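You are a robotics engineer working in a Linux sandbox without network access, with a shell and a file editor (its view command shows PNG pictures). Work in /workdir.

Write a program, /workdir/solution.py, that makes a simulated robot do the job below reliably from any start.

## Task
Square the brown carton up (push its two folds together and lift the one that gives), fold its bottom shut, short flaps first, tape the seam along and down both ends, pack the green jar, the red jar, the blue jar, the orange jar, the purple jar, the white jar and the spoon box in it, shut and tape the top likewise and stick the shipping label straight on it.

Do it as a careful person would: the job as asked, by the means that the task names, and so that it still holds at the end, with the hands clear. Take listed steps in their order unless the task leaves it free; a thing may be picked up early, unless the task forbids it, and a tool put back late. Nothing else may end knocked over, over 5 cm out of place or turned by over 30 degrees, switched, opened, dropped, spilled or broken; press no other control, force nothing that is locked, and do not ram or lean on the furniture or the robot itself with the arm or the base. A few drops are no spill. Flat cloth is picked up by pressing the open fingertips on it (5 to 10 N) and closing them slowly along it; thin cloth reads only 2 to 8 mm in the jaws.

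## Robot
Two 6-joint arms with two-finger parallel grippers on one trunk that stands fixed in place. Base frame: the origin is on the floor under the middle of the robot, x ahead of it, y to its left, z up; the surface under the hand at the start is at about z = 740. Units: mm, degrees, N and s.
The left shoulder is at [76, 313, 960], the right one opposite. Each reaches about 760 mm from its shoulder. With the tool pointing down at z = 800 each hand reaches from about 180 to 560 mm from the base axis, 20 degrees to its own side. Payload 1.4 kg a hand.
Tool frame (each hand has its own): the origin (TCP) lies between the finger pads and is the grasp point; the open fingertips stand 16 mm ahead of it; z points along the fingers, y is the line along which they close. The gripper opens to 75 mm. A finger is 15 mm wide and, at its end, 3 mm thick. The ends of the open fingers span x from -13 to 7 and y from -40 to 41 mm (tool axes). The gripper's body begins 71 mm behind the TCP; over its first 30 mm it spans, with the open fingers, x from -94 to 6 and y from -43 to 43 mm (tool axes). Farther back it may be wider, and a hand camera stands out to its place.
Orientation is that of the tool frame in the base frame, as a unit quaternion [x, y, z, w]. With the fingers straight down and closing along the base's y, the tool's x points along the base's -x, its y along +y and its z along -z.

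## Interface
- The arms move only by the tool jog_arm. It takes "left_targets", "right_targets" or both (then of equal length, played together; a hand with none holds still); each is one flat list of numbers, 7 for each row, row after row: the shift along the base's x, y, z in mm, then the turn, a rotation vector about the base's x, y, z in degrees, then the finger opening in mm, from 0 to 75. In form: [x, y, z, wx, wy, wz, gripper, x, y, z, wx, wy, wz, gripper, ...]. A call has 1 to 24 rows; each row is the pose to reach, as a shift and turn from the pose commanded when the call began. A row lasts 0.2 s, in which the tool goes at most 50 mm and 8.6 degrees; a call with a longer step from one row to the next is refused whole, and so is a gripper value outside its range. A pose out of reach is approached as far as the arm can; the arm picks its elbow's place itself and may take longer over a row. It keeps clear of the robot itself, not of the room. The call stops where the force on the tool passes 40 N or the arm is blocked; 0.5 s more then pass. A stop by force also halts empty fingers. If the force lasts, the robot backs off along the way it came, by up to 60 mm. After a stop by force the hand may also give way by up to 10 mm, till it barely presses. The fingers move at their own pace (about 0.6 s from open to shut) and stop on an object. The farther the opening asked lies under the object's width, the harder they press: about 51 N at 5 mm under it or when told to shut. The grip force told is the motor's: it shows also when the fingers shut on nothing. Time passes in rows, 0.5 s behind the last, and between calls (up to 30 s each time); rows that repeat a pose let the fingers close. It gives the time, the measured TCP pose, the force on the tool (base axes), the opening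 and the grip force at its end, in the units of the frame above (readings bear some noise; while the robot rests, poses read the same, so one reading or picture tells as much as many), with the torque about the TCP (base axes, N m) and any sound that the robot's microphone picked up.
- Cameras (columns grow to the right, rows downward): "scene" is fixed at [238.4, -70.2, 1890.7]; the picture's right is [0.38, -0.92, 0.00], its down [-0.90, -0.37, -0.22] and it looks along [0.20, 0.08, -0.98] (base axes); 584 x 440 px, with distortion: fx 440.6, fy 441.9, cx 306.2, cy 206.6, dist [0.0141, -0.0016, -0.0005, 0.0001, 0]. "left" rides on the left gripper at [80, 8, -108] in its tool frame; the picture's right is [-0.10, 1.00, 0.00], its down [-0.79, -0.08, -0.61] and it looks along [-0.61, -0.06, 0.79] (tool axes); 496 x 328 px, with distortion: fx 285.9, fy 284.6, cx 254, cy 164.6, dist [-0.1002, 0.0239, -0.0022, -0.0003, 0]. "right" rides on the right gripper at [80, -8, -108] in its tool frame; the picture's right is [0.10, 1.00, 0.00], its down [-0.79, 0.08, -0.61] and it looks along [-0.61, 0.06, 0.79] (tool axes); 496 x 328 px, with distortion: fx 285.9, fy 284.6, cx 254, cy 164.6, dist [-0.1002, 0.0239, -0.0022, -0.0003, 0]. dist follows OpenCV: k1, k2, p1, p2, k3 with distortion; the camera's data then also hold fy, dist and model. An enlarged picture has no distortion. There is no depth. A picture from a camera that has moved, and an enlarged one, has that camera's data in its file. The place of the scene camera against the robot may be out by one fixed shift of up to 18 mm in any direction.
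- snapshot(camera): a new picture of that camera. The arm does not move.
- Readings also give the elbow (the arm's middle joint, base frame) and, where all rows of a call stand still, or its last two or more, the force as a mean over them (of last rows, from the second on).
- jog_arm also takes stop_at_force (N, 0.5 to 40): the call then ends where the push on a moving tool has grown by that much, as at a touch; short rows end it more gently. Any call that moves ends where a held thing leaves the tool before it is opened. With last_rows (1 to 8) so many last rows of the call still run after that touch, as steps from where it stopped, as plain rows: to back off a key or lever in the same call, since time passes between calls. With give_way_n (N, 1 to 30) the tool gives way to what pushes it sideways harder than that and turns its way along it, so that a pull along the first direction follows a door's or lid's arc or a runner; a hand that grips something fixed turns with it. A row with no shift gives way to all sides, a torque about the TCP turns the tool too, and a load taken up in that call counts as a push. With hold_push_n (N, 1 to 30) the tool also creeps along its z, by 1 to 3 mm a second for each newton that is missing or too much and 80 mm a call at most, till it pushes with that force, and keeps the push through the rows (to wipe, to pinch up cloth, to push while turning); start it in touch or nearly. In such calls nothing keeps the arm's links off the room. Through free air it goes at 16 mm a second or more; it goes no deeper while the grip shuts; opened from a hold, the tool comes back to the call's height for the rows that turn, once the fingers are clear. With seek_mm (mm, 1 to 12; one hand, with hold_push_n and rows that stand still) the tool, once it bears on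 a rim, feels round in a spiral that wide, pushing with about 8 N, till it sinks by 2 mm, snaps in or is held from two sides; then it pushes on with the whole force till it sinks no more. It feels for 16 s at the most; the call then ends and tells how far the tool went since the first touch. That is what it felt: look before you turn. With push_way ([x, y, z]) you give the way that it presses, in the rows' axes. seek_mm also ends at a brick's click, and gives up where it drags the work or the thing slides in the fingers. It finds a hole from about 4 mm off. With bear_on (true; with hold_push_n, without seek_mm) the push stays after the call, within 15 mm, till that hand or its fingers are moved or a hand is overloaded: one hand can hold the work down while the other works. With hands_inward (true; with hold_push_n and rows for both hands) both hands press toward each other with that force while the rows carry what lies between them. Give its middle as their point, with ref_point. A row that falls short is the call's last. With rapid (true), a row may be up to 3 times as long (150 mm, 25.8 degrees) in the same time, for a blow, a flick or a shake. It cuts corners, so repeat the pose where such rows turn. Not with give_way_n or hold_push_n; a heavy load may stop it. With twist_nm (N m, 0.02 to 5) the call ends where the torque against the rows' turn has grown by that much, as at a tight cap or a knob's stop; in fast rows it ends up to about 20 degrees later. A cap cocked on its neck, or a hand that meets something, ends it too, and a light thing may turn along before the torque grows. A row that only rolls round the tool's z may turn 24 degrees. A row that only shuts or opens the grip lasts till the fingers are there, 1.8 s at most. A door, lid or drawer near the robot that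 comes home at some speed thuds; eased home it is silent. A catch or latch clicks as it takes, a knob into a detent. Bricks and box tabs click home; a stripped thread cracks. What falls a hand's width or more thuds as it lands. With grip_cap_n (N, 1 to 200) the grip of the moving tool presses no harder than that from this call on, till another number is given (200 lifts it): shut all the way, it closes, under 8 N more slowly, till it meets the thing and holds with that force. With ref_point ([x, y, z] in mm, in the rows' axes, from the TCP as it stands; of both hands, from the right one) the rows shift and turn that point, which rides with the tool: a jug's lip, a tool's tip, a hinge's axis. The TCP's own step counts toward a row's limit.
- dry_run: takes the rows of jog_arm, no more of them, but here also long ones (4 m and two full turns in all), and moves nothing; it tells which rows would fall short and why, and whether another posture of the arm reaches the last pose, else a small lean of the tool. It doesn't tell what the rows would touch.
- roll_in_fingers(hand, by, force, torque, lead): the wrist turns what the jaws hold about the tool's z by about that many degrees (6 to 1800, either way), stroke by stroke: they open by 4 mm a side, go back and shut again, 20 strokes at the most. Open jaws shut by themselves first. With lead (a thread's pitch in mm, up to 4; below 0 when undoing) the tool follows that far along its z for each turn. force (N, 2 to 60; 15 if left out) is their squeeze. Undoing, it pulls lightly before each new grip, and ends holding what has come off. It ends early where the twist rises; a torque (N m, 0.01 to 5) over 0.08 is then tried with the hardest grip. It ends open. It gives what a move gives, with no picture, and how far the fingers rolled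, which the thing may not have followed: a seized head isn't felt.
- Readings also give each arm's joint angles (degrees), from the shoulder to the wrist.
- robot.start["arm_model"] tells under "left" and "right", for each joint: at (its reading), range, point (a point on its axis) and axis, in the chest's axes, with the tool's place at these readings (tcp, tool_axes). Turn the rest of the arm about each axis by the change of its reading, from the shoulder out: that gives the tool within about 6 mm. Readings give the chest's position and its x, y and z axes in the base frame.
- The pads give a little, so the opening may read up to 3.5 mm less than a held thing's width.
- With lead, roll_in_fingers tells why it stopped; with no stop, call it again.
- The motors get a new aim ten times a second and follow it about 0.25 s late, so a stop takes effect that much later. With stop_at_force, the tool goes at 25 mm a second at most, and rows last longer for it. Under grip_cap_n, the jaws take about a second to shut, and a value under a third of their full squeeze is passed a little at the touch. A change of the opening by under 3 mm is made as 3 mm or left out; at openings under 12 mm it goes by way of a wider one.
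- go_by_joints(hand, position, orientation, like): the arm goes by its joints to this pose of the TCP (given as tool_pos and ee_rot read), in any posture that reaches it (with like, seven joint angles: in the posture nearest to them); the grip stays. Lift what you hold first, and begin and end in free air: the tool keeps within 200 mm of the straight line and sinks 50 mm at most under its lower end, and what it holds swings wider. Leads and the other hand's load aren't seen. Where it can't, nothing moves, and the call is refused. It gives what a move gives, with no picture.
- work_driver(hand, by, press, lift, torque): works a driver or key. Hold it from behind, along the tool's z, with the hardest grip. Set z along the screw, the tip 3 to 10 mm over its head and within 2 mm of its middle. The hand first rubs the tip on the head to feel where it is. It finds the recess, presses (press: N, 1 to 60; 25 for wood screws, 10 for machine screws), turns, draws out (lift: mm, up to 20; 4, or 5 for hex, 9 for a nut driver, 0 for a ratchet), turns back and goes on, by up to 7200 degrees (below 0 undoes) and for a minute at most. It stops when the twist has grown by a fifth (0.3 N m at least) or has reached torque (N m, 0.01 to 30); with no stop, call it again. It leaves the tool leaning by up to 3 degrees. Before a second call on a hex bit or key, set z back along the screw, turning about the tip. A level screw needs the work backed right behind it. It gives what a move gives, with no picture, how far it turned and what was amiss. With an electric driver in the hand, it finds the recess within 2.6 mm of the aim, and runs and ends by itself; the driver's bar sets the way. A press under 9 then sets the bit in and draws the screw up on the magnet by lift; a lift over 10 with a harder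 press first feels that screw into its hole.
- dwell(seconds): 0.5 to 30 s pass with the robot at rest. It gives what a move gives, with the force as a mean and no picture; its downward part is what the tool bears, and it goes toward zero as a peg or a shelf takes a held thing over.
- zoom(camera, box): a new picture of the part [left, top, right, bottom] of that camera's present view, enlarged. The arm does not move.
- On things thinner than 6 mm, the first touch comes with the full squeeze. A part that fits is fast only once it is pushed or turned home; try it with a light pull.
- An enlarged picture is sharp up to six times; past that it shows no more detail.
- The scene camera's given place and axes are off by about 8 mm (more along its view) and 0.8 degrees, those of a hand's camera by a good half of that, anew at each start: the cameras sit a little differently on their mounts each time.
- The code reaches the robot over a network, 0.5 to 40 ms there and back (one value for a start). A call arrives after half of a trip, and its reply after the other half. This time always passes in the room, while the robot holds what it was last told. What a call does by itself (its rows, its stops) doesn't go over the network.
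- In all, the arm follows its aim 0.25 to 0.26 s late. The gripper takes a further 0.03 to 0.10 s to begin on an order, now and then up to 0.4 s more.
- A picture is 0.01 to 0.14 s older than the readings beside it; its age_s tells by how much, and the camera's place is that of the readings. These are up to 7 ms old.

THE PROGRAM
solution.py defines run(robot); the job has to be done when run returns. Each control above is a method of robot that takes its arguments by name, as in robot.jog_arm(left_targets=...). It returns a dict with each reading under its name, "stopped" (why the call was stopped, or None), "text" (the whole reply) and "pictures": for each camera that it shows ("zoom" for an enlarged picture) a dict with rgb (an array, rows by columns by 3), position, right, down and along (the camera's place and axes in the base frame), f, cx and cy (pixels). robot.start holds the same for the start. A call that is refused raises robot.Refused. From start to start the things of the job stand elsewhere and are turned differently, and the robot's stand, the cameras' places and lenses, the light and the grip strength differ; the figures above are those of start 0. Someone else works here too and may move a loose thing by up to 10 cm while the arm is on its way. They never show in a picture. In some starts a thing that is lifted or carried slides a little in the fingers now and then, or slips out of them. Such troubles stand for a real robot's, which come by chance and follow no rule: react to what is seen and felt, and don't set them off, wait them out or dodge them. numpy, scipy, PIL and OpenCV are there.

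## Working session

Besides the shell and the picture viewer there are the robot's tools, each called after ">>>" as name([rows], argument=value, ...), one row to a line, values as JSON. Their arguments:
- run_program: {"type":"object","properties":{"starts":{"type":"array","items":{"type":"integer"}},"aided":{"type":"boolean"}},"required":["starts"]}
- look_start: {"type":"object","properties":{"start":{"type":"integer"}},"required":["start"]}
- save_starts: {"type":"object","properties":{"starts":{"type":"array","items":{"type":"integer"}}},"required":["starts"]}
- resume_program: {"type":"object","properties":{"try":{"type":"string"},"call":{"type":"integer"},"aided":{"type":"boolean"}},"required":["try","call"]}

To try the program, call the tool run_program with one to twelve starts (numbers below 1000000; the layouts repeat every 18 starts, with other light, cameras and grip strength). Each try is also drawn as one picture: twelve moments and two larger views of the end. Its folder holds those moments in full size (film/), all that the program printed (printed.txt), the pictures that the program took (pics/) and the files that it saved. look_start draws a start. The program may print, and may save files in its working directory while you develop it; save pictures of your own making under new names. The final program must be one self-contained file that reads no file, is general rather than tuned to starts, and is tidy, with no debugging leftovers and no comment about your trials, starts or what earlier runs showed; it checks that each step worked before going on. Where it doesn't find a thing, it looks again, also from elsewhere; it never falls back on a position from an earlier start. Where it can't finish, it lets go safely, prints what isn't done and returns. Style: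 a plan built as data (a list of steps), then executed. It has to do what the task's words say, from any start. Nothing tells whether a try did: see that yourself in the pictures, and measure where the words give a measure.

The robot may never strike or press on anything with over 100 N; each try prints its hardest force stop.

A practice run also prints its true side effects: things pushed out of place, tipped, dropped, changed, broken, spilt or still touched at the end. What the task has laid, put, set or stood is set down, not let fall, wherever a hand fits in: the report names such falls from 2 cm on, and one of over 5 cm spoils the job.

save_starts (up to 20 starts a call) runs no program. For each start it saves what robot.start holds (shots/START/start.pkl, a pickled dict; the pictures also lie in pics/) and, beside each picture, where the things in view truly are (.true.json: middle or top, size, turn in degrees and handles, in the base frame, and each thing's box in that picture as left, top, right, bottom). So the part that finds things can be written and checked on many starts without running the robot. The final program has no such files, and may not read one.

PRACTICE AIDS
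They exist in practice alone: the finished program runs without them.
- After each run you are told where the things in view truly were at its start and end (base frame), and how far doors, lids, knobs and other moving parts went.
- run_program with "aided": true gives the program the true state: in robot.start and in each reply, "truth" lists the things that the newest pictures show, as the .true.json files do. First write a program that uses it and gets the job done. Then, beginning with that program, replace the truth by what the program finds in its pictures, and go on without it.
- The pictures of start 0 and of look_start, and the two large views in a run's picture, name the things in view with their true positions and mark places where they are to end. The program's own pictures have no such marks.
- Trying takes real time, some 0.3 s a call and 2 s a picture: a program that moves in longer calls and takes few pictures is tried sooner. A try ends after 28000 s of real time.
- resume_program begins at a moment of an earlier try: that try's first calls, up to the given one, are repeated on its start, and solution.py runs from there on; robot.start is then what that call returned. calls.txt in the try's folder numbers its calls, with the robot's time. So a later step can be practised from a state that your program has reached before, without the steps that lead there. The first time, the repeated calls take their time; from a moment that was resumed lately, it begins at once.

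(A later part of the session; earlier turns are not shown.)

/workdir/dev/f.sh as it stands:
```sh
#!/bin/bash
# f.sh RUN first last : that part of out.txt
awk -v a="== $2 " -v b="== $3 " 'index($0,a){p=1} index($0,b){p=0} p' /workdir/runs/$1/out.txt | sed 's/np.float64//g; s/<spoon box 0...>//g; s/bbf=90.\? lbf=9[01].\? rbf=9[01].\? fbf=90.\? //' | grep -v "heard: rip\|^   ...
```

```bash
cd /workdir; cat src/c_motion.py src/b_arm.py
```

```text
# ---------------------------------------------------------------------------------------------
# Moving the arms. Aims are true poses; the errors of the readings and the give of the soft
# joints under a load or a wanted push are made up for in the commands.
# ---------------------------------------------------------------------------------------------

Aim = namedtuple('Aim', 'pose opening force', defaults=(None, (0, 0, 0)))
Option = namedtuple('Option', 'merit number way opening')
Load = namedtuple('Load', 'name way opening grasp width weight middle balls')
NO_LOAD = Load(None, None, 0, np.eye(4), 0, 0, 0 * Z, np.zeros((0, 4)))
GUN, FEEDER, LABEL = 'tape gun', 'label feeder', 'label'
ROWS_PER_CALL, ROW_SHIFT, ROW_TURN = 24, 48, 8.3
GOOD, FAIR = 1.6, 1.0
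HOME = vec(-10, -5, 95, 70, 90, 0)
TRUNK = [block(np.eye(4), (-200, -490, 780), (156, 490, 856)), drum(shift(-80, 0, 850), 68, 1000)]
MOUNTS = [drum(shift(base - 110 * Z), 56, 162) for base in BASE.values()]


JOINTS, CAMERA, FOOT = slice(0, 6), slice(6, 12), slice(12, 18)
USUAL_ERRORS = np.r_[np.zeros(16), -0.7, 0]


def foot_error(hand, errors):
    return shift(BASE[hand]) @ twist(errors[..., FOOT]) @ shift(-BASE[hand])


def true_pose(hand, joints, errors):
    """Where the tool is at these readings, given the errors of the joints, the camera and the arm's foot."""
    return foot_error(hand, errors) @ forward(hand, joints + errors[..., JOINTS] + flex(hand, joints))


class Arm:
    """One arm: what it reads, what it was told, and how its readings err."""

    def __init__(self, hand, reply):
        self.hand, self.errors, self.load, self.contact = hand, USUAL_ERRORS, NO_LOAD, TIP * Z
        self.read(reply)
        self.opening, self.mount = 75, inv(self.reading) @ camera_pose(reply['pictures'][hand])
        self.sight = HandView(self, reply['pictures'][hand])
        self.accept()
        self.stopped = False

    def read(self, reply):
        self.joints = np.delete(np.array(reply[self.hand + '_joint angles'], float), 2)
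        self.reading = shift(reply[self.hand + '_tool_pos'])
        self.reading[:3, :3] = Rotation.from_quat(reply[self.hand + '_ee_rot']).as_matrix()
        self.width = reply[self.hand + '_width']

    def accept(self):
        """After a stop the robot takes the measured pose as the commanded one."""
        self.command, self.aim, self.force, self.stopped = self.reading, self.pose, np.zeros(3), True

    @property
    def pose(self):
        rounding = place(self.reading) - place(forward(self.hand, self.joints))
        return shift(rounding) @ true_pose(self.hand, self.joints, self.errors)

    def joints_for(self, pose):
        return inverse(self.hand, inv(foot_error(self.hand, self.errors)) @ pose) - self.errors[JOINTS]

    def pose_for(self, joints):
        return foot_error(self.hand, self.errors) @ forward(self.hand, joints + self.errors[JOINTS])

    def lead(self, joints, force):
        """How far the command must lead the joints to bear the load and push with this force."""
        frames = link_frames(self.hand, joints)
        tool = frames[5] @ shift(WRIST_TO_TCP)
        torque = (joint_torques(self.hand, frames, at(tool, self.contact), force)
                  + joint_torques(self.hand, frames, at(tool @ inv(self.load.grasp), self.load.middle), self.load.weight * Z))
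        return np.degrees(torque / STIFFNESS)

    def command_for(self, pose, force):
        joints = self.joints_for(pose)
        joints = joints - flex(self.hand, joints)
        joints = joints + self.lead(joints, force)
        if (joints < JOINT_LOW).any() or (joints > JOINT_HIGH).any():
            raise Trouble(f'the {self.hand} arm cannot reach')
        return forward(self.hand, joints)

    def push(self):
        """The force that the contact point exerts, from how far the joints trail the command."""
        idle = self.lead(self.joints, np.zeros(3))
        trail = inverse(self.hand, self.command) - self.joints - idle
        return np.linalg.lstsq((self.lead(self.joints, np.eye(3)) - idle).T, trail, rcond=None)[0]

    def trunk_room(self, joints):
        """The room from the trunk as the robot itself reckons it, by its readings."""
        return gap(arm_balls(self.hand, forward(self.hand, joints), 75)[..., 3:, :], TRUNK + MOUNTS) - 14

    def balls(self, pose=None, opening=None):
        pose = self.aim if pose is None else pose
        own = arm_balls(self.hand, pose, self.opening if opening is None else opening)
        return np.concatenate([own, carried(pose @ inv(self.load.grasp), self.load.balls)], -2)


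class Cell:
    """The robot in its room."""

    def __init__(self, robot):
        self.robot = robot
        self.arms = {hand: Arm(hand, robot.start) for hand in HANDS}
        self.things = {'table': [block(np.eye(4), (-300, -1500, 600), (1500, 1500, TABLE))], 'robot': TRUNK}
        self.flat, self.sleeve, self.opened, self.squeezes = None, None, FLAT_ANGLE, 0
        self.box, self.or_else, self.upper, self.lower, self.bottom_up = None, [], UPRIGHT, UPRIGHT, False
        self.poses, self.packed, self.handled, self.taped, self.sounds = {}, [], set(), set(), ''
        self.gun_home = self.board = self.table = self.scene = self.survey = None
        self.scene_error, self.views = np.eye(4), []

    def call(self, control, **arguments):
        reply = getattr(self.robot, control)(**arguments)
        self.sounds += ' '.join(re.findall('heard.*', reply['text']))
        if 'left_joint angles' in reply:
            for arm in self.arms.values():
                arm.read(reply)
        return reply

    def set_box(self, pose=None, upper=None):
        """Notes where the box is and how its flaps stand; a box that is turned over swaps its two ends."""
        self.box = self.box if pose is None else pose
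        self.upper = self.upper if upper is None else tuple(upper)
        if self.box[2, 2] < -0.5:
            self.box, self.upper, self.lower = self.box @ rot(X, 180), self.lower, self.upper
            self.bottom_up = not self.bottom_up
        self.things['carton'] = box_solids(self.box, self.upper, self.lower)

    def set_sleeve(self, base, angle):
        self.sleeve, self.opened, self.things['carton'] = base, angle, sleeve_solids(base, angle)

    def set_thing(self, name, pose):
        solids = gun_solids(pose) if name == GUN else feeder_solids(pose) if name == FEEDER else item_solids(name, pose)
        self.poses[name], self.things[name] = pose, solids

    def points(self, name):
        return np.vstack([corners(solid) for solid in self.things[name]])

    def inside_table(self, points):
        """How far points lie inside the part of the table that is known: from its edge to the farthest things."""
        return np.minimum(points[..., :2] - self.table[0], self.table[1] - points[..., :2]).min(-1)

    def supposed(self, without=(), box=None, upper=None):
        """A copy to plan with: without some things, or with the box or its flaps set otherwise."""
        cell = copy.copy(self)
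        cell.things = {name: solids for name, solids in self.things.items() if name not in without}
        cell.poses, cell.or_else = dict(self.poses), []
        if box is not None or upper is not None:
            cell.set_box(box, upper)
        return cell

    def solids(self, *without):
        return [solid for name, parts in self.things.items() if name not in without for solid in parts]

    def move(self, speed=30, hold=0, stop_at_force=None, **ways):
        """Takes each named hand through its aims, in step with the other, at `speed` mm a row.

        Tells whether a touch ended the move; any other stop is trouble.
        """
        ways = {hand: [way] if isinstance(way, Aim) else list(way) for hand, way in ways.items()}
        now = {hand: Aim(self.arms[hand].aim, self.arms[hand].opening, self.arms[hand].force)
               for hand in ways}
        rows = []
        for aims in zip(*ways.values()):
            goal = {hand: Aim(now[hand].pose if aim.pose is None else aim.pose,
                              now[hand].opening if aim.opening is None else aim.opening,
                              np.asarray(aim.force, float)) for hand, aim in zip(ways, aims)}
            count = max(max(norm(place(goal[hand].pose) - place(now[hand].pose)) / speed,
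                            norm(turn_between(now[hand].pose, goal[hand].pose)) / min(7.5, speed / 3),
                            norm(goal[hand].force - now[hand].force) / 4, 1) for hand in ways)
            for share in np.linspace(0, 1, int(count + 0.99) + 1)[1:]:
                rows.append({hand: Aim(blend(now[hand].pose, goal[hand].pose, share), goal[hand].opening,
                                       now[hand].force + share * (goal[hand].force - now[hand].force))
                             for hand in ways})
            now = goal
        return self.play(rows + rows[-1:] * hold, stop_at_force)

    def play(self, rows, stop_at_force=None):
        """Sends rows of aims to the robot, adding rows wherever a step would be too long."""
        hands = list(rows[0])
        commands, last = [], {hand: self.arms[hand].command for hand in hands}
        for row in rows:
            goal = {hand: self.arms[hand].command_for(aim.pose, aim.force) for hand, aim in row.items()}
            count = max(max(norm(place(goal[hand]) - place(last[hand])) / ROW_SHIFT,
                            norm(turn_between(last[hand], goal[hand])) / ROW_TURN) for hand in hands)
            commands += [(row, {hand: blend(last[hand], goal[hand], share) for hand in hands})
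                         for share in np.linspace(0, 1, int(count) + 2)[1:]]
            last = goal
        options = {'stop_at_force': stop_at_force} if stop_at_force else {}
        for first in range(0, len(commands), ROWS_PER_CALL):
            part = commands[first:first + ROWS_PER_CALL]
            for hand in hands:
                start = self.arms[hand].command
                options[hand + '_targets'] = [
                    float(number) for row, poses in part for number in
                    (*place(poses[hand] - start), *turn_between(start, poses[hand]), row[hand].opening)]
            reply = self.call('jog_arm', **options)
            row, poses = part[-1]
            for hand in hands:
                arm = self.arms[hand]
                (arm.aim, arm.opening, arm.force), arm.command = row[hand], poses[hand]
            if reply['stopped'] or re.search('commanded pose is now|out of reach', reply['text']):
                for hand in hands:
                    self.arms[hand].accept()
                if stop_at_force and 'limit' not in str(reply['stopped']):
                    return True
                raise Trouble(reply['stopped'] or 'an arm fell short of its aim')
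        return False

    def felt(self, hand):
        """The mean force that a resting hand exerts on its surroundings, less what it carries."""
        reply = self.call('dwell', seconds=0.6)
        return -np.array(reply[hand + '_mean force']) - self.arms[hand].load.weight * Z

    def press(self, hand, direction, force, most=20):
        """Creeps on in this direction until the hand presses with the force; tells how far it went."""
        arm, gone = self.arms[hand], 0
        while gone < most and (missing := force - self.felt(hand) @ direction) > 0:
            step = np.clip(missing / 3, 0.7, 2)
            gone += step
            self.move(**{hand: Aim(shift(step * direction) @ arm.aim, None, arm.force)})
        return gone

    def catch_up(self, hand, direction):
        """Where the contact point has been held back from its aim, goes on in this direction till it is there."""
        arm = self.arms[hand]
        goal = at(arm.aim, arm.contact)
        for _ in range(3):
            behind = (goal - at(arm.pose, arm.contact)) @ direction
            print('behind', round(behind, 1), end=' ')  #dbg
            if behind < 6:
                break
            self.move(speed=8, hold=1, **{hand: Aim(shift(min(behind, 10) * direction) @ arm.aim, None, arm.force)})

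    def grip(self, hand, opening):
        arm = self.arms[hand]
        self.move(hold=3, **{hand: Aim(None, opening, arm.force)})
        return arm.width

    def room(self, hand, poses, opening, without=(), touched=(), pushed=()):
        """Joint room (degrees) and free room (mm) of ways (n, k, 4, 4) for one hand.

        Things named in `without` are left out. The fingertips may reach the solids in `touched`,
        the whole fingers those in `pushed`.
        """
        arm = self.arms[hand]
        joints = arm.joints_for(poses)
        joint = joint_room(joints).min(-1)
        free, opening = np.full(len(poses), -99.0), np.broadcast_to(opening, poses.shape[:2])
        solids, near = self.solids('table', *without), [*touched, *self.things['table']]
        for part in portions(np.flatnonzero(joint > 3), 400 // poses.shape[1]):
            tools = poses[part]
            body = body_balls(hand, inverse(hand, tools))
            free[part] = np.min([gap(body, [*solids, *near, *pushed]), arm.trunk_room(joints[part]),
                                 gap(carried(tools, finger_balls(opening[part])), solids),
                                 3 * gap(carried(tools, finger_balls(opening[part], 6)), near)], 0).min(-1)
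        return joint, free

    def options(self, hand, poses, opening, cost=0, **scene):
        """The feasible ones of several ways (n, k, 4, 4) for one hand, the best first."""
        merits = merit(*self.room(hand, poses, opening, **scene)) - np.ravel(cost)
        opening = np.broadcast_to(opening, poses.shape[:2])
        return [Option(merits[n], n, poses[n], opening[n]) for n in np.argsort(-merits) if np.isfinite(merits[n])]

    def pair(self, left=None, right=None):
        """The best options for two hands that keep apart, and their merit; a hand with none stands still."""
        options = {hand: given[:40] if given is not None else
                   [Option(2.3, 0, self.arms[hand].aim[None], self.arms[hand].opening)]
                   for hand, given in zip(HANDS, (left, right))}
        balls = {hand: [arm_balls(hand, option.way, option.opening) for option in options[hand]] for hand in HANDS}
        sums = sorted(((weakest(a.merit, b.merit), i, j) for i, a in enumerate(options['left'])
                       for j, b in enumerate(options['right'])), reverse=True)
        record, picks = -np.inf, None
        for total, i, j in sums[:600]:
            if total <= record:
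                break
            apart = arms_apart(balls['left'][i], balls['right'][j]).min()
            if apart > 6 and (score := total - max(0, 0.7 - apart / 35)) > record:
                record, picks = score, {'left': options['left'][i], 'right': options['right'][j]}
        return record, picks

    def choose(self, hand, poses, opening, cost=0, **scene):
        """The best of several ways for one hand, with the other standing still."""
        return best(self.pair(**{hand: self.options(hand, poses, opening, cost, **scene)}))[hand]

    def travel(self, hand, pose, opening=None, without=()):
        """Takes a hand to a pose by a way that keeps clear of everything known, slowly where that is near."""
        arm = self.arms[hand]
        opening = arm.opening if opening is None else opening
        solids, other = self.solids(*without), self.arms[OTHER[hand]].balls()

        def clearance(joints):
            balls = arm.balls(arm.pose_for(joints), max(opening, arm.opening))
            return np.min([gap(balls, solids), arms_apart(balls, other) - 5, arm.trunk_room(joints)], 0)

        ends = np.array([arm.aim, pose])
        raised = shift(0, 0, vec(0, 50, 110, 190))[:, None] @ ends
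        backed = ends @ shift(0, 0, vec(-40, -100))[:, None]
        plain = np.vstack([arm.joints_for(np.concatenate([raised, backed]).reshape(-1, 4, 4)), HOME])
        for wanted, count in ((30, 25), (15, 25), (5, 25), (5, 150)):
            corners = find_way(scatter(plain, count), clearance, wanted)
            if corners is not None:
                break
        expect(corners is not None, f'no free way for the {hand} arm')
        rows = []
        for a, b in zip(corners, corners[1:]):
            joints = np.linspace(a, b, 30)
            poses, pace = arm.pose_for(joints), np.clip(0.8 * clearance(joints), 9, 25 if arm.load.weight else 40)
            spans = np.maximum(norm(np.diff(place(poses), axis=0)) / pace[1:],
                               norm(turn_between(poses[:-1], poses[1:])) / np.minimum(pace[1:] / 3, 7.5))
            times = np.r_[0, np.cumsum(spans + 1e-6)]
            shares = np.interp(np.linspace(0, times[-1], int(times[-1]) + 2)[1:], times, np.linspace(0, 1, 30))
            poses = arm.pose_for(a + (b - a) * np.r_[shares, 1][:, None])
            rows += [{hand: Aim(step, opening, np.zeros(3))} for step in poses]
        self.play(rows)

    def go_home(self, *hands):
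        for hand in hands:
            self.travel(hand, self.arms[hand].pose_for(HOME))
            if self.arms[hand].stopped:
                self.renew_command(hand)

    def renew_command(self, hand):
        """Gives the command as a whole pose: rows only tell changes, and a stop leaves it in doubt."""
        arm = self.arms[hand]
        before = place(arm.reading - arm.command), turn_between(arm.command, arm.reading)  #dbg
        self.call('go_by_joints', hand=hand, position=place(arm.command).tolist(),
                  orientation=Rotation.from_matrix(arm.command[:3, :3]).as_quat().tolist(),
                  like=np.insert(arm.joints, 2, 0).tolist())
        print('renewed', hand, *before, place(arm.reading - arm.command), turn_between(arm.command, arm.reading))  #dbg
        arm.stopped = False


def scatter(nodes, count):
    """These joint-space nodes, with more of them round the first two and between those and the home posture."""
    middles = np.array([nodes[0], nodes[1], *[(nodes[0] + nodes[1] + HOME) / 3] * 3, (nodes[0] + nodes[1]) / 2])
    spread = np.random.default_rng(0).normal(0, vec(10, 10, 25, 25, 25, 15)[:, None], (count, 6, 6))
    return np.vstack([nodes, *(middles + spread)])


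def find_way(nodes, clearance, wanted):
    """The shortest chain of joint-space nodes from node 0 to node 1 that has enough room.

    Near the two ends, which may lie close to things, the room only has to grow steadily.
    """
    weights, ends = vec(1, 1, 1, 0.5, 0.5, 0.3), nodes[:2]
    at_ends, checked = clearance(ends) - 3, set()

    def roomy(joints):
        from_ends = norm((joints[:, None] - ends) * weights)
        return clearance(joints) >= np.minimum(wanted, (at_ends + from_ends * wanted / 12).min(-1))

    nodes = np.vstack([ends, nodes[2:][(joint_room(nodes[2:]) > 4) & roomy(nodes[2:])]])
    lengths = norm((nodes[:, None] - nodes) * weights)
    costs = 10 + lengths + lengths ** 2 * len(nodes) / 50000
    for _ in range(100 + len(nodes)):
        total, before = sparse.csgraph.dijkstra(costs, indices=1, return_predecessors=True)
        if not np.isfinite(total[0]):
            return None
        chain = [0]
        while chain[-1] != 1:
            chain.append(before[chain[-1]])
        edges = set(zip(chain, chain[1:])) - checked
        blocked = [(a, b) for a, b in edges if not roomy(np.linspace(nodes[a], nodes[b], 5 + int(lengths[a, b] / 1.5))).all()]
        if not blocked:
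            return nodes[chain]
        checked |= edges
        for a, b in blocked:
            costs[a, b] = costs[b, a] = np.inf
    return None


def merit(joint, free):
    """How good a way with this joint room and free room is; about 2 where both are ample."""
    score = np.interp(joint, (3, 6, 12), (-0.5, 0.5, 1)) + np.minimum(free / 15, 1)
    score = score + (np.minimum(joint, 30) + np.minimum(free, 40)) / 300
    return np.where((joint > 3) & (free > 0), score, -np.inf)


def varied(spots, costs):
    """Gives poses with their costs, the cheapest first, but turning away from those already given."""
    order = costs.copy()
    for _ in spots:
        number = np.argmin(order)
        yield spots[number], costs[number]
        apart = norm(place(spots - spots[number])) + 3 * norm(turn_between(spots, spots[number]))
        order += np.where(apart < 1, np.inf, 0.4 * np.exp(-(apart / 45) ** 2))


def weakest(*merits):
    """The merit of several ways that are all needed."""
    return (min(merits) + sum(merits) / len(merits)) / 2


def top(scored):
    """The (merit, plan) pair with the highest merit."""
    return max(scored, key=lambda entry: entry[0], default=(-np.inf, None))


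def best(*scored):
    score, plan = top(scored)
    expect(np.isfinite(score), 'there is no room for the hands')
    return plan

# ---------------------------------------------------------------------------------------------
# The arms: kinematics and shape
# ---------------------------------------------------------------------------------------------

HANDS = ('left', 'right')
OTHER = {'left': 'right', 'right': 'left'}
SIDE = {'left': -1, 'right': 1}
BASE = {hand: vec(60, -300 * side, 960) for hand, side in SIDE.items()}
JOINT_LOW = vec(-148, -88, 2, -88, 2, -118)
JOINT_HIGH = vec(173, 118, 175, 88, 178, 118)
STIFFNESS = vec(300, 330, 250, 12, 12, 10) * 1000
UPPER_ARM, FOREARM, WRIST, WRIST_TO_TCP = 264, vec(-60, 0, 245), 74, vec(44, 0, 166.3)
LINK_WEIGHTS = ((1, 14.4, (0, 0, 132)), (2, 9.6, (-30, 0, 122)), (3, 4.6, (0, 0, 37)),
                (4, 3.9, (0, 0, 20)), (5, 6.9, (5, 0, 80)))
FLEX_PER_NM = vec(0, 0.05, 0.02, 0.3, 0.3, 0)
PLAY = vec(0, 0.1, 0, 0.1, 0.1, 0.2)
TIP = 16
FINGER_PROFILE = ((1.5, 3, -6), (12, 5.6, -15), (23, 8, -25), (36, 12.5, -36), (48, 17, -47),
                  (60, 21, -66), (71, 24, -93))


def joint_axes(hand):
    side = SIDE[hand]
    return np.array([side * Z, Y, Y, Y, side * X, side * Z])


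def link_frames(hand, joints):
    """The frames of the six links, each with its origin on its joint."""
    angles = np.moveaxis(joints - vec(0, 0, 0, 0, 90, 0), -1, 0)
    offsets = (BASE[hand], 20 * X, UPPER_ARM * Z, FOREARM, WRIST * Z, 0 * Z)
    frames, frame = [], np.eye(4)
    for offset, axis, angle in zip(offsets, joint_axes(hand), angles):
        frame = frame @ shift(offset) @ rot(axis, angle)
        frames.append(frame)
    return frames


def forward(hand, joints):
    return link_frames(hand, joints)[5] @ shift(WRIST_TO_TCP)


def inverse(hand, pose):
    """The joint angles for a pose; the elbow angle is negative where it is too far away."""
    wrist = at(pose, -WRIST_TO_TCP) - BASE[hand]
    swing = atan2(wrist[..., 1], wrist[..., 0])
    local = rot(Z, -swing) @ pose
    lean = np.degrees(np.arcsin(np.clip(-local[..., 1, 2], -1, 1)))
    slope = wrap(atan2(local[..., 0, 2], local[..., 2, 2]) - 120) + 120
    roll = heading(rot(X, -lean) @ rot(Y, -slope) @ local)
    out = np.hypot(wrist[..., 0], wrist[..., 1]) - 20 - WRIST * sin(slope)
    up = wrist[..., 2] - WRIST * cos(slope)
    lower, crank = norm(FOREARM), atan2(-FOREARM[0], FOREARM[2])
    cosine = (out ** 2 + up ** 2 - UPPER_ARM ** 2 - lower ** 2) / (2 * UPPER_ARM * lower)
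    bend = np.degrees(np.arccos(np.clip(cosine, -1, 1)))
    shoulder = atan2(out, up) - atan2(lower * sin(bend), UPPER_ARM + lower * cos(bend))
    elbow = np.where(cosine < 1, bend + crank, -100 * cosine)
    side = SIDE[hand]
    return vec(side * swing, shoulder, elbow, slope - shoulder - elbow, 90 + side * lean, side * roll)


def joint_room(joints):
    """Degrees left before the nearest joint limit; a nearly straight elbow counts as one."""
    room = np.minimum(joints - JOINT_LOW, JOINT_HIGH - joints)
    return np.minimum(room.min(-1), (joints[..., 2] - 22) / 2)


def joint_torques(hand, frames, point, force, link=5):
    """What a force at a point of this link does to each joint, in N mm."""
    torques = [(along(frame, axis) * np.cross(point - place(frame), force)).sum(-1) * (n <= link)
               for n, (frame, axis) in enumerate(zip(frames, joint_axes(hand)))]
    return vec(*torques)


def flex(hand, joints):
    """How far the arm's own weight bends the joints beyond their readings."""
    frames = link_frames(hand, joints)
    torque = sum(joint_torques(hand, frames, at(frames[link], middle), -weight * Z, link)
                 for link, weight, middle in LINK_WEIGHTS) / 1000
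    return FLEX_PER_NM * torque + PLAY * np.tanh(torque / 0.1)


def finger_shape():
    """Balls that fill one finger, its inner face at y = 0; the first two are its tip."""
    return np.array([(x, thick / 2, TIP - depth, thick / 2)
                     for depth, thick, back in FINGER_PROFILE
                     for x in np.linspace(7 - thick / 2, back + thick / 2, 2 + int(depth ** 0.5 / 2.4))])


def finger_edges():
    """Points along the four edges of one finger."""
    depths, thick, back = np.array(FINGER_PROFILE).T
    return np.array([(x, y, TIP - depth) for depth in range(0, 72, 4)
                     for x in (7, np.interp(depth, depths, back)) for y in (0, np.interp(depth, depths, thick))])


FINGER, FINGER_EDGES = finger_shape(), finger_edges()
HAND_BODY = np.array(
    [(x, y, -80, 14) for x in (-81, -56, -31, -6) for y in (-29, 0, 29)]
    + [(x, y, z, 2) for x in (-93, 6) for y in (-41, 41) for z in (-72, -90)]
    + [(-44, 0, z, 29) for z in (-110, -145, -180)] + [(-85, 0, -104, 14)]
    + [(x, 0, -127, 8) for x in (0, 20, 40, 60)] + [(90, 0, -125, 24)], float)
LINK_SHAPES = {1: np.array([(0, 0, z, 42) for z in (90, 180, 264)], float),
               2: np.array([(-60, 0, z, 42) for z in (10, 70, 130, 190, 245)], float),
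               3: np.array([(-40, 0, 30, 38), (-65, 0, 74, 40)], float)}
LINK_MARGIN = 26


def finger_balls(opening, first=0):
    """Both fingers in the tool frame, from ball number `first` on."""
    one = FINGER[first:] + np.asarray(opening, float)[..., None, None] * vec(0, 0.5, 0, 0)
    return np.concatenate([one, one * vec(1, -1, 1, 1)], -2)


def body_balls(hand, joints):
    """The arm and the hand without its fingers."""
    frames = link_frames(hand, joints)
    parts = [carried(frames[link], shape) for link, shape in LINK_SHAPES.items()]
    return np.concatenate(parts + [carried(frames[5] @ shift(WRIST_TO_TCP), HAND_BODY)], -2)


def arm_balls(hand, pose, opening):
    fingers = carried(pose, finger_balls(opening))
    return np.concatenate([body_balls(hand, inverse(hand, pose)), fingers], -2)


def arms_apart(a, b):
    """The room between the balls of two arms; the robot itself keeps a margin round their links."""
    links = sum(map(len, LINK_SHAPES.values()))
    to_links = np.minimum(gap_between(a[..., :links, :], b), gap_between(a, b[..., :links, :]))
    return np.minimum(gap_between(a, b), to_links - LINK_MARGIN)
```

```bash
cd /workdir; W=260 dev/f.sh 064_start23 15 16; echo ------; W=260 dev/f.sh 064_start26 15 16; ls runs/064_start23 | head -50
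```

```text
== 15 pack the spoon box [call 851 t=1534 real 1817 cpu 164 mem 284]
move spoon box left Hold(lean=15, offset=-35, depth=13) 1.85 2.17 [413 225 767]
item check True [-2.2  0.2  0. ]
[860] ['heard: crack']
pack the spoon box: the hand missed the spoon box
     lw=88 rw=88? ltf=-50 rtf=-50 [466 -28 787] y-93 t90
<box 0.62 skew -2>seen [-51 -2 -50 -2]   box [394 -25 789] [88] err [4 -1 -2] yaw -0.0     lw=88? rw=88 ltf=-50 rtf=-50 [466 -28 787] y-93 t90
pack the spoon box: the spoon box is not to be seen
     lw=88? rw=88 ltf=-50 rtf=-50 [466 -28 787] y-93 t90
<box 0.62 skew -2>seen [-48 -2 -52 -2]   box [394 -24 789] [88] err [3 -0 -2] yaw -0.0     lw=88? rw=88 ltf=-50 rtf=-50 [466 -28 787] y-93 t90
pack the spoon box: the spoon box is not to be seen
     lw=88? rw=88 ltf=-50 rtf=-50 [466 -28 787] y-93 t90
<box 0.64 skew -2>seen [-50 -2 -51 -1]   box [393 -24 789] [88] err [3 0 -2] yaw 0.2     lw=88 rw=88 ltf=-50 rtf=-50 [466 -28 787] y-93 t90
pack the spoon box: the spoon box is not to be seen
     lw=88 rw=88 ltf=-50 rtf=-50 [466 -28 787] y-93 t90
<box 0.63 skew -2>seen [-50 -2 -50 -2]   box [394 -25 789] [88] err [4 -1 -2] yaw 0.2     lw=88 rw=88 ltf=-50 rtf=-50 [466 -28 787] y-93 t90
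pack the spoon box: the spoon box is not to be seen
     lw=88 rw=88 ltf=-50 rtf=-50 [466 -28 787] y-93 t90
memory 284 cpu 192
------
== 15 pack the spoon box [call 743 t=1437 real 1750 cpu 170 mem 277]
move spoon box left Hold(lean=45, offset=0, depth=13) 1.16 2.16 [399 325 765]
item check above True [ 0. -6.  0.]
[754] held lifted [3 -2 8] t14 w 32.5
[758] held carried [3 -2 7] t12 w 32.5
[760] down |L p[423 326 764] e[12 1 11] F[  6.1  -0.2 -12.3] w32
pack spoon box Hold(lean=-8, offset=44, depth=4) 2.18 1.47
item check True [ 0.8 -0.9  0. ]
[772] ['heard: crack']
pack the spoon box: the hand missed the spoon box
     lw=90 rw=90? ltf=-50 rtf=-50 [413 -22 787] y-93 t90
<box 0.62 skew 0>seen [-52 -2 -52 0]watch spoon box [-72 -0 0]
   box [340 -15 789] [87] err [0 -1 -2] yaw 0.0     lw=90? rw=90 ltf=-50 rtf=-50 [413 -22 787] y-93 t90
pack spoon box Hold(lean=-8, offset=44, depth=4) 2.19 1.48
item check True [0.8 0.4 0. ]
pack the spoon box: the hand missed the spoon box
     lw=90 rw=90? ltf=-50 rtf=-50 [413 -22 787] y-93 t90
<box 0.62 skew -0>seen [-52 -1 -52 0]   box [340 -15 789] [87] err [1 -1 -2] yaw -0.5     lw=90? rw=90 ltf=-50 rtf=-50 [413 -22 787] y-93 t90
pack spoon box Hold(lean=-8, offset=44, depth=4) 2.2 1.46
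item check True [ 1.5 -0.8  0. ]
pack the spoon box: the hand missed the spoon box
     lw=90 rw=90? ltf=-50 rtf=-50 [413 -22 787] y-93 t90
<box 0.62 skew 0>seen [-51 -2 -53 0]   box [340 -14 789] [87] err [-1 -1 -2] yaw -0.2     lw=90? rw=90 ltf=-50 rtf=-50 [413 -22 787] y-93 t90
pack spoon box Hold(lean=-8, offset=44, depth=4) 2.2 1.48
item check False [ 0.8 -2.6  0. ]
pack the spoon box: the spoon box is no longer where it was
     lw=90 rw=90? ltf=-50 rtf=-50 [413 -22 787] y-93 t90
<box 0.62 skew 0>seen [-52 -2 -52 0]   box [340 -15 789] [87] err [1 -1 -2] yaw -0.2     lw=90? rw=90 ltf=-50 rtf=-50 [413 -22 787] y-93 t90
pack spoon box Hold(lean=-8, offset=44, depth=4) 2.2 1.47
item check True [ 0.8 -1.1  0. ]
pack the spoon box: the hand missed the spoon box
     lw=90 rw=90? ltf=-50 rtf=-50 [413 -22 787] y-93 t90
memory 277 cpu 189
calls.txt
film
film.png
out.txt
pics
printed.txt
solution.py
state_0.pkl
state_1.pkl
state_10.pkl
state_11.pkl
state_12.pkl
state_13.pkl
state_14.pkl
state_15.pkl
state_2.pkl
state_3.pkl
state_4.pkl
state_5.pkl
state_6.pkl
state_7.pkl
state_8.pkl
state_9.pkl
views.pkl
```

```bash
cd /workdir; sed -n 855,864p runs/064_start23/calls.txt | cut -c1-300; grep -n "crack" runs/06*/out.txt runs/05*/out.txt | head -20; cat runs/064_start23/printed.txt | tail -20 | cut -c1-300; cat dev/aid.py | head -150
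```

```text
855 1541.3 s jog_arm
856 1544.8 s jog_arm
857 1545.8 s dwell
858 1545.9 s snapshot
859 1547.9 s jog_arm
860 1549.7 s jog_arm
861 1551.2 s jog_arm
862 1551.2 s snapshot
863 1552.8 s jog_arm
864 1554.3 s jog_arm
runs/064_start20/out.txt:13:[233] ['heard: crack']
runs/064_start23/out.txt:221:[860] ['heard: crack']
runs/064_start26/out.txt:184:[772] ['heard: crack']
FAILED 15 pack the spoon box ['stopped in row 8 (left hand): the held thing left the tool; ', 'stopped in row 8 (left hand): the held thing left the tool; ', 'the hand missed the spoon box', 'the spoon box is not to be seen', 'the spoon box is not to be seen', 'the spoon box is not to be seen', 'the
# ---- development aids (never in the final program)
import pickle, time, sys, resource
np.set_printoptions(precision=1, suppress=True, linewidth=170)
def I(v): return '['+' '.join(f'{x:.0f}' for x in np.ravel(v))+']'
class Dev(Cell):
    def __init__(s,robot,cal=None):
        IN_SIM.append(1); Cell.__init__(s,robot); s.log=[]; s.n=0; s.truth={}; s.x={}; s.see(robot.start)
        if 'scene' in robot.start.get('pictures',{}): s.scene_cam={k:v for k,v in robot.start['pictures']['scene'].items() if k!='rgb'}
    def see(s,r):
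        s.t=r.get('t',getattr(s,'t',0)); s.fresh={t['name'] for t in r.get('truth',[])}
        for t in r.get('truth',[]): s.truth[t['name']]=t
    def call(s,control,**kw):
        r=Cell.call(s,control,**kw); s.n+=1; s.see(r)
        extra=[l for l in r['text'].split('\n') if l and not any(l.startswith(k) for k in('stops so','t:','left_','right_','chest','left joints','right joints'))]
        if extra and control=='jog_arm' and not('stop_at_force' in kw and len(extra)==1): print(f'[{s.n}]',[e[:150] for e in extra])
        s.log.append(dict({k:v for k,v in r.items() if k not in('pictures','text','arm_model')},n=s.n,control=control,cams={c:{k:v for k,v in p.items() if k!='rgb'} for c,p in r.get('pictures',{}).items()},
            arms={h:dict(pose=a.pose,reading=a.reading,errors=a.errors) for h,a in s.arms.items()}))
        return r
    def mark(s,name):
        """state for resume_program"""
        st={k:v for k,v in s.__dict__.items() if k not in('robot','log','survey','views')}; st['or_else']=[]
        open(f'state_{name}.pkl','wb').write(pickle.dumps(plain(st)))
    def troubled(s):
        import traceback; print('   at',' < '.join(f'{f.name}:{f.lineno}' for f in traceback.extract_tb(sys.exc_info()[2])[::-1]),f'[{s.n}]'); s.troubles=getattr(s,'troubles',[])+[str(sys.exc_info()[1])[:60]]; s.snap('scene'); s.ang()
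    def save(s): pickle.dump(s.log,open('log.pkl','wb'))
    def snap(s,c): return s.call('snapshot',camera=c)['pictures'][c]
    def zoom_at(s,p,size):
        c=s.scene_cam; d=np.asarray(p,float)-c['position']; z=d@c['along']; u=c['cx']+c['f']*(d@c['right'])/z; v=c['cy']+c['f']*(d@c['down'])/z
        w=min(size*c['f']/z/2,219); u=np.clip(u,w*1.32,584-w*1.32); v=np.clip(v,w,440-w)
        return s.call('zoom',camera='scene',box=[int(b) for b in(max(0,u-w*1.32),v-w,min(584,u+w*1.32),v+w)])
    def st(s,tag='',hs=HANDS):
        o=f'[{s.n}] {tag}'
        for h in hs:
            a=s.arms[h]; p=at(a.pose,a.contact); o+=f' |{h[0].upper()} p{I(p)} e{I(p-at(a.aim,a.contact))} F{a.push()} w{a.width:.0f}'
        print(o)
    def ang(s,tag=''):
        print('   ',tag,' '.join(f"{''.join(w[0] for w in n.split()[2:])}={t['now']:.0f}{'' if n in s.fresh else '?'}" for n,t in sorted(s.truth.items(),key=lambda x:x[0][::-1]) if 'now' in t and 'carton' in n and n not in('brown carton back wall',) and abs(t['now'])>1.5),
              *[f"{I(t['centre'])} y{t['yaw']:.0f} t{t['tilt']}" for n,t in s.truth.items() if n=='brown carton'])
def plain(o):
    if isinstance(o,tuple) and hasattr(o,'_fields'): return {'@t':type(o).__name__,'v':[plain(x) for x in o]}
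    if isinstance(o,dict): return {k:plain(v) for k,v in o.items()}
    if isinstance(o,(list,tuple)): return type(o)(plain(x) for x in o)
    if type(o).__name__ in globals() and hasattr(o,'__dict__'): return {'@o':type(o).__name__,'v':plain(o.__dict__)}
    return o
def unplain(o):
    if isinstance(o,dict):
        if o.get('@t')=='Load' and len(o['v'])<8: return NO_LOAD
        if '@t' in o: return globals()[o['@t']](*[unplain(x) for x in o['v']])
        if '@o' in o: x=object.__new__(globals()[o['@o']]); x.__dict__.update(unplain(o['v'])); return x
        return {k:unplain(v) for k,v in o.items()}
    if isinstance(o,(list,tuple)): return type(o)(unplain(x) for x in o)
    return o
def resume(robot,run,name):
    import glob; IN_SIM.append(1)
    d=object.__new__(Dev); d.__dict__.update(unplain(pickle.load(open(glob.glob(f'/workdir/runs/{run}*/state_{name}.pkl')[0],'rb')))); d.robot=robot; d.log=[]; d.views=[]; d.__dict__.setdefault('taped',set()); d.__dict__.setdefault('squeezes',0); [a.__dict__.setdefault('stopped',False) for a in d.arms.values()]
    return d
def truth_things(d):
    for n,t in d.truth.items():
        T=on_table(*t['centre'][:2],t.get('yaw',0)) if 'centre' in t else None
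        if n.endswith('jar'): d.things[n]=[drum(T,24,56)]
        if n=='spoon box': d.things[n]=[block(T,(-58,-17,0),(58,17,32))]
def true_box(d,bottom_up):
    """pose of the upright carton (z up) from the truth"""
    t=d.truth['brown carton']
    c=np.array(t['centre'],float); near=d.guess
    yaw=heading(near)+wrap(t['yaw']-heading(near),180); y=along(rot(Z,yaw),Y); s=np.sign((place(near)-c)@y)
    T=shift(c+s*76.75*y)@rot(Z,yaw); T[2,3]=TABLE+(HALF_FLAT if bottom_up else 49); return T
def true_gun(d):
    g=d.truth['red tape gun']; return on_table(*g['handles'][0][:2],g['yaw'])@shift(0,0,GUN_LEVEL)
def gun_now(d,tag=''):
    g=d.truth['red tape gun']; a=d.arms['right']; G=a.pose@inv(d.grasp)
    print(tag,GUN,I(g['centre']),I(g['handles'][0]),g['yaw'],g['tilt'],'' if 'red tape gun' in d.fresh else 'STALE','model',I(at(G,(92.7,17.8,0))),I(place(G)))
def tape_rep(d,seam,tag,pic=230):
    R=d.arms['right']; L=d.arms['left']; p=at(inv(seam)@R.pose,R.contact); Gn=inv(seam)@R.pose@inv(TAPE_GRASP)
    if pic: d.zoom_at(at(R.pose,R.contact),pic)
    else: d.snap('scene')
    g=d.truth['red tape gun']; t=d.truth['brown carton']
    print(f'[{d.n}]',tag,'roller',I(p),'e',I(atan2(-Gn[2,0],-Gn[0,0])),'axis',I(100*Gn[:3,2]),'F',along(inv(seam),R.push()),'L',along(inv(seam),L.push()),'gun',held_error(d,'right'),'box',box_error(d),'t',t['tilt'])
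def held_error(d,hand):
    a=d.arms[hand]; n={GUN:'red tape gun',LABEL:'shipping label'}.get(a.load.name,a.load.name); t=d.truth[n]; G=inv(d.gauge@a.pose@inv(a.load.grasp))
    if a.load.name==GUN: o=I(at(G,t['handles'][0]))+I(at(G,t['centre'])-(92.7,17.8,0))
    else: o=I(at(G,t['centre']))+f" t{t['tilt']}"
    return o+('' if n in d.fresh else '?')
def held_rep(d,hand,tag):
    d.tag=tag; take_view(d,hand); d.tag=''; print(f'[{d.n}] held',tag,held_error(d,hand),'w',d.arms[hand].width)
def pack_rep(d):
    F=inv(d.gauge@floor(d.box)); print('   packed',' '.join(f"{n[0]}{I(at(F,d.truth[n]['centre']))}t{d.truth[n]['tilt']}{'' if n in d.fresh else '?'}" for n in d.packed))
def label_rep(d,tag,size=260):
    d.zoom_at(at(lid(d.box),(0,0,20)),size); t=d.truth['shipping label']; print(tag,I(at(inv(lid(d.box)),t['centre'])),round(wrap(t['yaw']-90-heading(d.box),180)),t['tilt'],t['foot_top_z'],'' if t['name'] in d.fresh else 'STALE'); d.ang()

_take_view=take_view; _overview=overview
def keep_view(cell,v):
    if not IN_SIM: return v
    o=dict(v.__dict__,n=cell.n,truth={k:cell.truth[k] for k in cell.fresh},tag=getattr(cell,'tag',''),arms={h:dict(pose=a.pose,width=a.width,load=a.load,errors=a.errors) for h,a in cell.arms.items()})
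    o['clear']=cv2.imencode('.png',np.uint8(o['clear']*255))[1]; o['rgb']=cv2.imencode('.png',np.ascontiguousarray(o['rgb']))[1]
    o['cell']={k:getattr(cell,k,None) for k in('things','box','upper','lower','sleeve','opened','poses','gauge','table','packed')}
    with open('views.pkl','ab') as f: pickle.dump([plain(o)],f)
    return v
def take_view(cell,hand,pose=None): return keep_view(cell,_take_view(cell,hand,pose))
def overview(cell): return keep_view(cell,_overview(cell))
def load_views(f):
    V=[]; f=open(f,'rb'); O=[]
    while f.peek(1): O+=pickle.load(f)
    for o in O:
        v=object.__new__(HandView if 'hand' in o else View); v.__dict__.update(unplain(o)); v.clear=np.float32(cv2.imdecode(v.clear,-1)/255); v.rgb=cv2.imdecode(v.rgb,-1); V.append(v)
        if hasattr(v,'distortion'):
            K=np.vstack([np.c_[np.diag(v.focus),v.centre],Z]); m,_=cv2.initUndistortRectifyMap(K,np.array(v.distortion,float),None,K,v.rgb.shape[1::-1],cv2.CV_32FC2)
            v.rgb=cv2.remap(v.rgb,m,None,cv2.INTER_CUBIC); v.clear=np.float32(cv2.remap(v.clear,m,None,cv2.INTER_NEAREST))
    return V
def true_flat(d):
    c=d.truth['brown carton']; return on_table(*c['centre'][:2],c['yaw']+90)@shift(0,-75,0)

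import builtins
def print(*a,**k):
    """everything goes to out.txt; only say() reaches the reply"""
    if 'FAKE' in globals() or not IN_SIM: return builtins.print(*a,**k)
    with open('out.txt','a') as f: builtins.print(*a,**k,file=f)
def say(*a): builtins.print(*a)
IN_SIM=[]
def compare_truth(d):
    """perceived places against the truth, after a rigid fit (kept as d.gauge: mine -> true)"""
    T=d.truth; P={n:(place(d.poses[n]),T[n]['centre']) for n in ITEMS if n in T}
    P.update(flat=(place(d.sleeve),T['brown carton']['centre']),gun=(place(d.poses[GUN]),T['red tape gun']['handles'][0]),label=(place(d.poses[FEEDER]),T['shipping label']['centre']))
    A,B=[np.array([[*p[k][:2],0] for p in P.values()]) for k in(0,1)]
    r=least_squares(lambda x:(at(shift(*x[:2],0)@rot(Z,x[2]),A)-B)[:,:2].ravel(),np.zeros(3),loss='soft_l1'); d.gauge=shift(*r.x[:2],0)@rot(Z,r.x[2])
    return f'gauge{r.x} '+' '.join(f'{n[:3]}{I(e)}' for n,e in zip(P,r.fun.reshape(-1,2)))+' yaw'+str(vec(wrap(heading(d.sleeve)-T['brown carton']['yaw']-90),wrap(heading(d.poses[GUN])-T['red tape gun']['yaw']),wrap(heading(d.poses[FEEDER])-T['shipping label']['yaw']-90),wrap(heading(d.poses[SPOON_BOX])-T[SPOON_BOX]['yaw'],180))+r.x[2])

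def report(d,name,found,true):
    e=at(d.gauge,place(found))-true; print('   found',name,I(place(found)),I(heading(found)),'err',I(e),'' if name in d.fresh else '?')
def box_error(d):
    t=d.truth['brown carton']; B=d.gauge@d.box; c=at(inv(B),t['centre'])
    return f"err {I([c[0],abs(c[1])-76.75,c[2]])} yaw {wrap(heading(B)-t['yaw'],180):.1f}{'' if 'brown carton' in d.fresh else '?'}"
_find_box=find_box
def find_box(d,*a):
    r=_find_box(d,*a); print('   box',I(place(d.box)),I(heading(d.box)),box_error(d) if hasattr(d,'gauge') else '',end=''); d.ang(); return r
def go(d,first=0,last=99):
    t0=time.time(); k=first
    try:
        for k,step in list(enumerate(PLAN))[first:last]:
            print(f'== {k} {step.name} [call {d.n} t={d.t:.0f} real {time.time()-t0:.0f} cpu {time.process_time():.0f} mem {resource.getrusage(resource.RUSAGE_SELF).ru_maxrss//1024}]'); d.mark(str(k))
            if not attempt(d,step): say('FAILED',k,step.name,getattr(d,'troubles',[])); return
            if k==2: print(compare_truth(d))
        d.mark(str(k+1)); say('done',getattr(d,'troubles',[]))
    except Exception:
        import traceback; print(traceback.format_exc()); say('CRASH',k,traceback.format_exc()[-200:])
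    finally:
        print('memory',resource.getrusage(resource.RUSAGE_SELF).ru_maxrss//1024,'cpu',round(time.process_time()))
```

```bash
cd /workdir; for r in 063_start19 063_start27 063_start30 064_start20 064_start24 064_start25; do echo "#### $r"; W=200 dev/f.sh $r 15 16; done
```

```text
#### 063_start19
== 15 pack the spoon box [call 778 t=1345 real 1302 cpu 135 mem 279]
pack spoon box left Hold(lean=-8, offset=44, depth=6) 1.59 0.79
item check True [0.4 0.6 0. ]
[790] held lifted [-1 0 14] t1 w 29.2
strayed 0 [795] held carried [1 0 15] t7 w 29.2
[797] down |L p[302 -86 770] e[-0 -0 2] F[-0.3 -0.1 -1.7] w29
<box 0.59 skew -0>seen [-49 -2 -49 -1]   box [348 -18 789] [89] err [2 1 -2] yaw 1.1     lw=88 rw=88 ltf=-51 rtf=-48 [419 -15 787] y-92 t90
   packed g[84 31 28]t0 r[83 -28 28]t0 b[34 23 28]t3 o[34 -38 28]t4 p[-11 33 24]t0 w[-11 -25 25]t0 s[-72 -1 16]t0
#### 063_start27
== 15 pack the spoon box [call 802 t=1500 real 1448 cpu 162 mem 279]
pack spoon box left Hold(lean=-8, offset=44, depth=6) 2.16 1.19
item check True [-0.8 -0.4  0. ]
[814] held lifted [-0 -2 15] t0 w 31.1
strayed 0 [818] held carried [-3 -1 15] t0 w 31.1
[820] down |L p[288 32 773] e[1 -1 5] F[-2.4 -0.6 -8.2] w31
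<box 0.61 skew -1>seen [-51 0 -50 -2]   box [334 96 789] [88] err [1 -1 -2] yaw 0.3     lw=88 rw=88? ltf=-50 rtf=-50? [416 94 787] y-92 t90
   packed g[85 35 28]t0 r[85 -30 28]t0 b[37 36 28]t0 o[36 -26 28]t2 p[-10 34 24]t0 w[-11 -29 25]t0 s[-68 2 16]t0
#### 063_start30
== 15 pack the spoon box [call 766 t=1383 real 1332 cpu 140 mem 292]
move spoon box left Hold(lean=45, offset=35, depth=13) 2.13 2.11 [364 325 765]
[776] held lifted [5 -3 15] t0 w 30.2
[779] held carried [2 -1 16] t0 w 30.2
[781] down |L p[378 325 756] e[3 -0 3] F[ 3.8  0.1 -5.4] w30
pack spoon box left Hold(lean=-8, offset=44, depth=6) 2.16 1.1
item check True [ 1.1 -0.4  0. ]
[796] held lifted [-0 -2 15] t0 w 30.2
strayed 0 [800] held carried [0 1 16] t8 w 30.2
[802] down |L p[324 -63 770] e[-0 -1 2] F[-0.4 -0.4 -1.7] w30
<box 0.62 skew 0>seen [-50 -0 -54 0]   box [353 14 789] [103] err [2 -2 -2] yaw 0.1     lw=89 rw=89? ltf=-49 rtf=-50 [431 35 787] y-77 t90
   packed g[84 39 28]t0 r[85 -21 28]t0 b[35 36 28]t2 o[33 -23 28]t9 p[-10 25 24]t0 w[-24 -29 27]t7 s[-73 2 16]t0
#### 064_start20
== 15 pack the spoon box [call 853 t=1635 real 1914 cpu 238 mem 285]
pack the spoon box: the spoon box is not to be seen
     lw=88 rw=88? ltf=-50 rtf=-50 [411 42 787] y-89 t90
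<box 0.64 skew -1>seen [-50 -1 -50 -0]   box [338 39 789] [92] err [2 -1 -2] yaw 0.7     lw=88 rw=88? ltf=-50 rtf=-50 [411 42 787] y-89 t90
pack the spoon box: the spoon box is not to be seen
     lw=88 rw=88? ltf=-50 rtf=-50 [411 42 787] y-89 t90
<box 0.64 skew -2>seen [-50 -1 -50 -0]   box [338 39 789] [92] err [2 -1 -2] yaw 0.7     lw=88 rw=88? ltf=-50 rtf=-50 [411 42 787] y-89 t90
pack the spoon box: the spoon box is not to be seen
     lw=88 rw=88? ltf=-50 rtf=-50 [411 42 787] y-89 t90
<box 0.62 skew -1>seen [-50 -1 -50 0]   box [338 39 789] [92] err [2 -1 -2] yaw 0.7     lw=88 rw=88? ltf=-50 rtf=-50 [411 42 787] y-89 t90
pack the spoon box: the spoon box is not to be seen
     lw=88 rw=88? ltf=-50 rtf=-50 [411 42 787] y-89 t90
<box 0.64 skew -2>seen [-50 -1 -50 -0]   box [338 39 789] [92] err [2 -1 -2] yaw 0.7     lw=88 rw=88? ltf=-50 rtf=-50 [411 42 787] y-89 t90
pack the spoon box: the spoon box is not to be seen
     lw=88 rw=88? ltf=-50 rtf=-50 [411 42 787] y-89 t90
memory 285 cpu 265
#### 064_start24
== 15 pack the spoon box [call 761 t=1351 real 1644 cpu 161 mem 287]
stand 0.06 0.06
move spoon box left Hold(lean=0, offset=-35, depth=13) 1.83 2.19 [440 275 767]
item check True [-1.5 -0.6  0. ]
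[773] held lifted [2 1 17] t10 w 30.0
[776] held carried [-2 1 17] t2 w 30.0
[778] down |L p[439 274 753] e[-1 -1 2] F[-0.1 -0.  -3.6] w30
pack spoon box Hold(lean=16, offset=32, depth=4) 2.2 -0.79
item check True [ 1.3 -0.2  0. ]
[793] held lifted [-2 0 16] t0 w 29.4
strayed 0 [798] held carried [-3 1 17] t10 w 29.4
[800] down |L p[353 -171 782] e[0 -5 9] F[ 1.5 -1.5 -7.9] w29
<box 0.64 skew -1>seen [-50 -4 -48 0]   box [372 -94 789] [98] err [2 -1 -2] yaw 0.7     lw=89? rw=89 ltf=-50? rtf=-48 [455 -82 787] y-82 t90
   packed g[86 33 28]t0 r[85 -31 28]t0 b[35 31 28]t2 o[36 -28 28]t2 p[-11 30 24]t0 w[-10 -29 25]t0 s[-75 3 16]t0
#### 064_start25
== 15 pack the spoon box [call 879 t=1652 real 1893 cpu 206 mem 280]
pack spoon box Hold(lean=-8, offset=44, depth=4) 1.48 1.49
item check True [0.4 2.1 0. ]
[891] held lifted [-9 4 12] t0 w 29.6
strayed 0 [895] held carried [-8 2 16] t9 w 29.6
[897] down |L p[342 -92 776] e[-0 -1 3] F[-0.5 -0.5 -2.4] w30
<box 0.67 skew -0>seen [-50 -2 -50 -8]   box [378 -17 789] [97] err [0 -3 -2] yaw 0.0     lw=89? rw=89? ltf=-50 rtf=-49 ftf=-10? [463 -16 787] y-84 t90
   packed g[85 32 28]t0 r[82 -29 28]t0 b[38 43 28]t0 o[35 -28 28]t0 p[-13 33 24]t0 w[-12 -23 25]t0 s[-72 11 16]t0
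```

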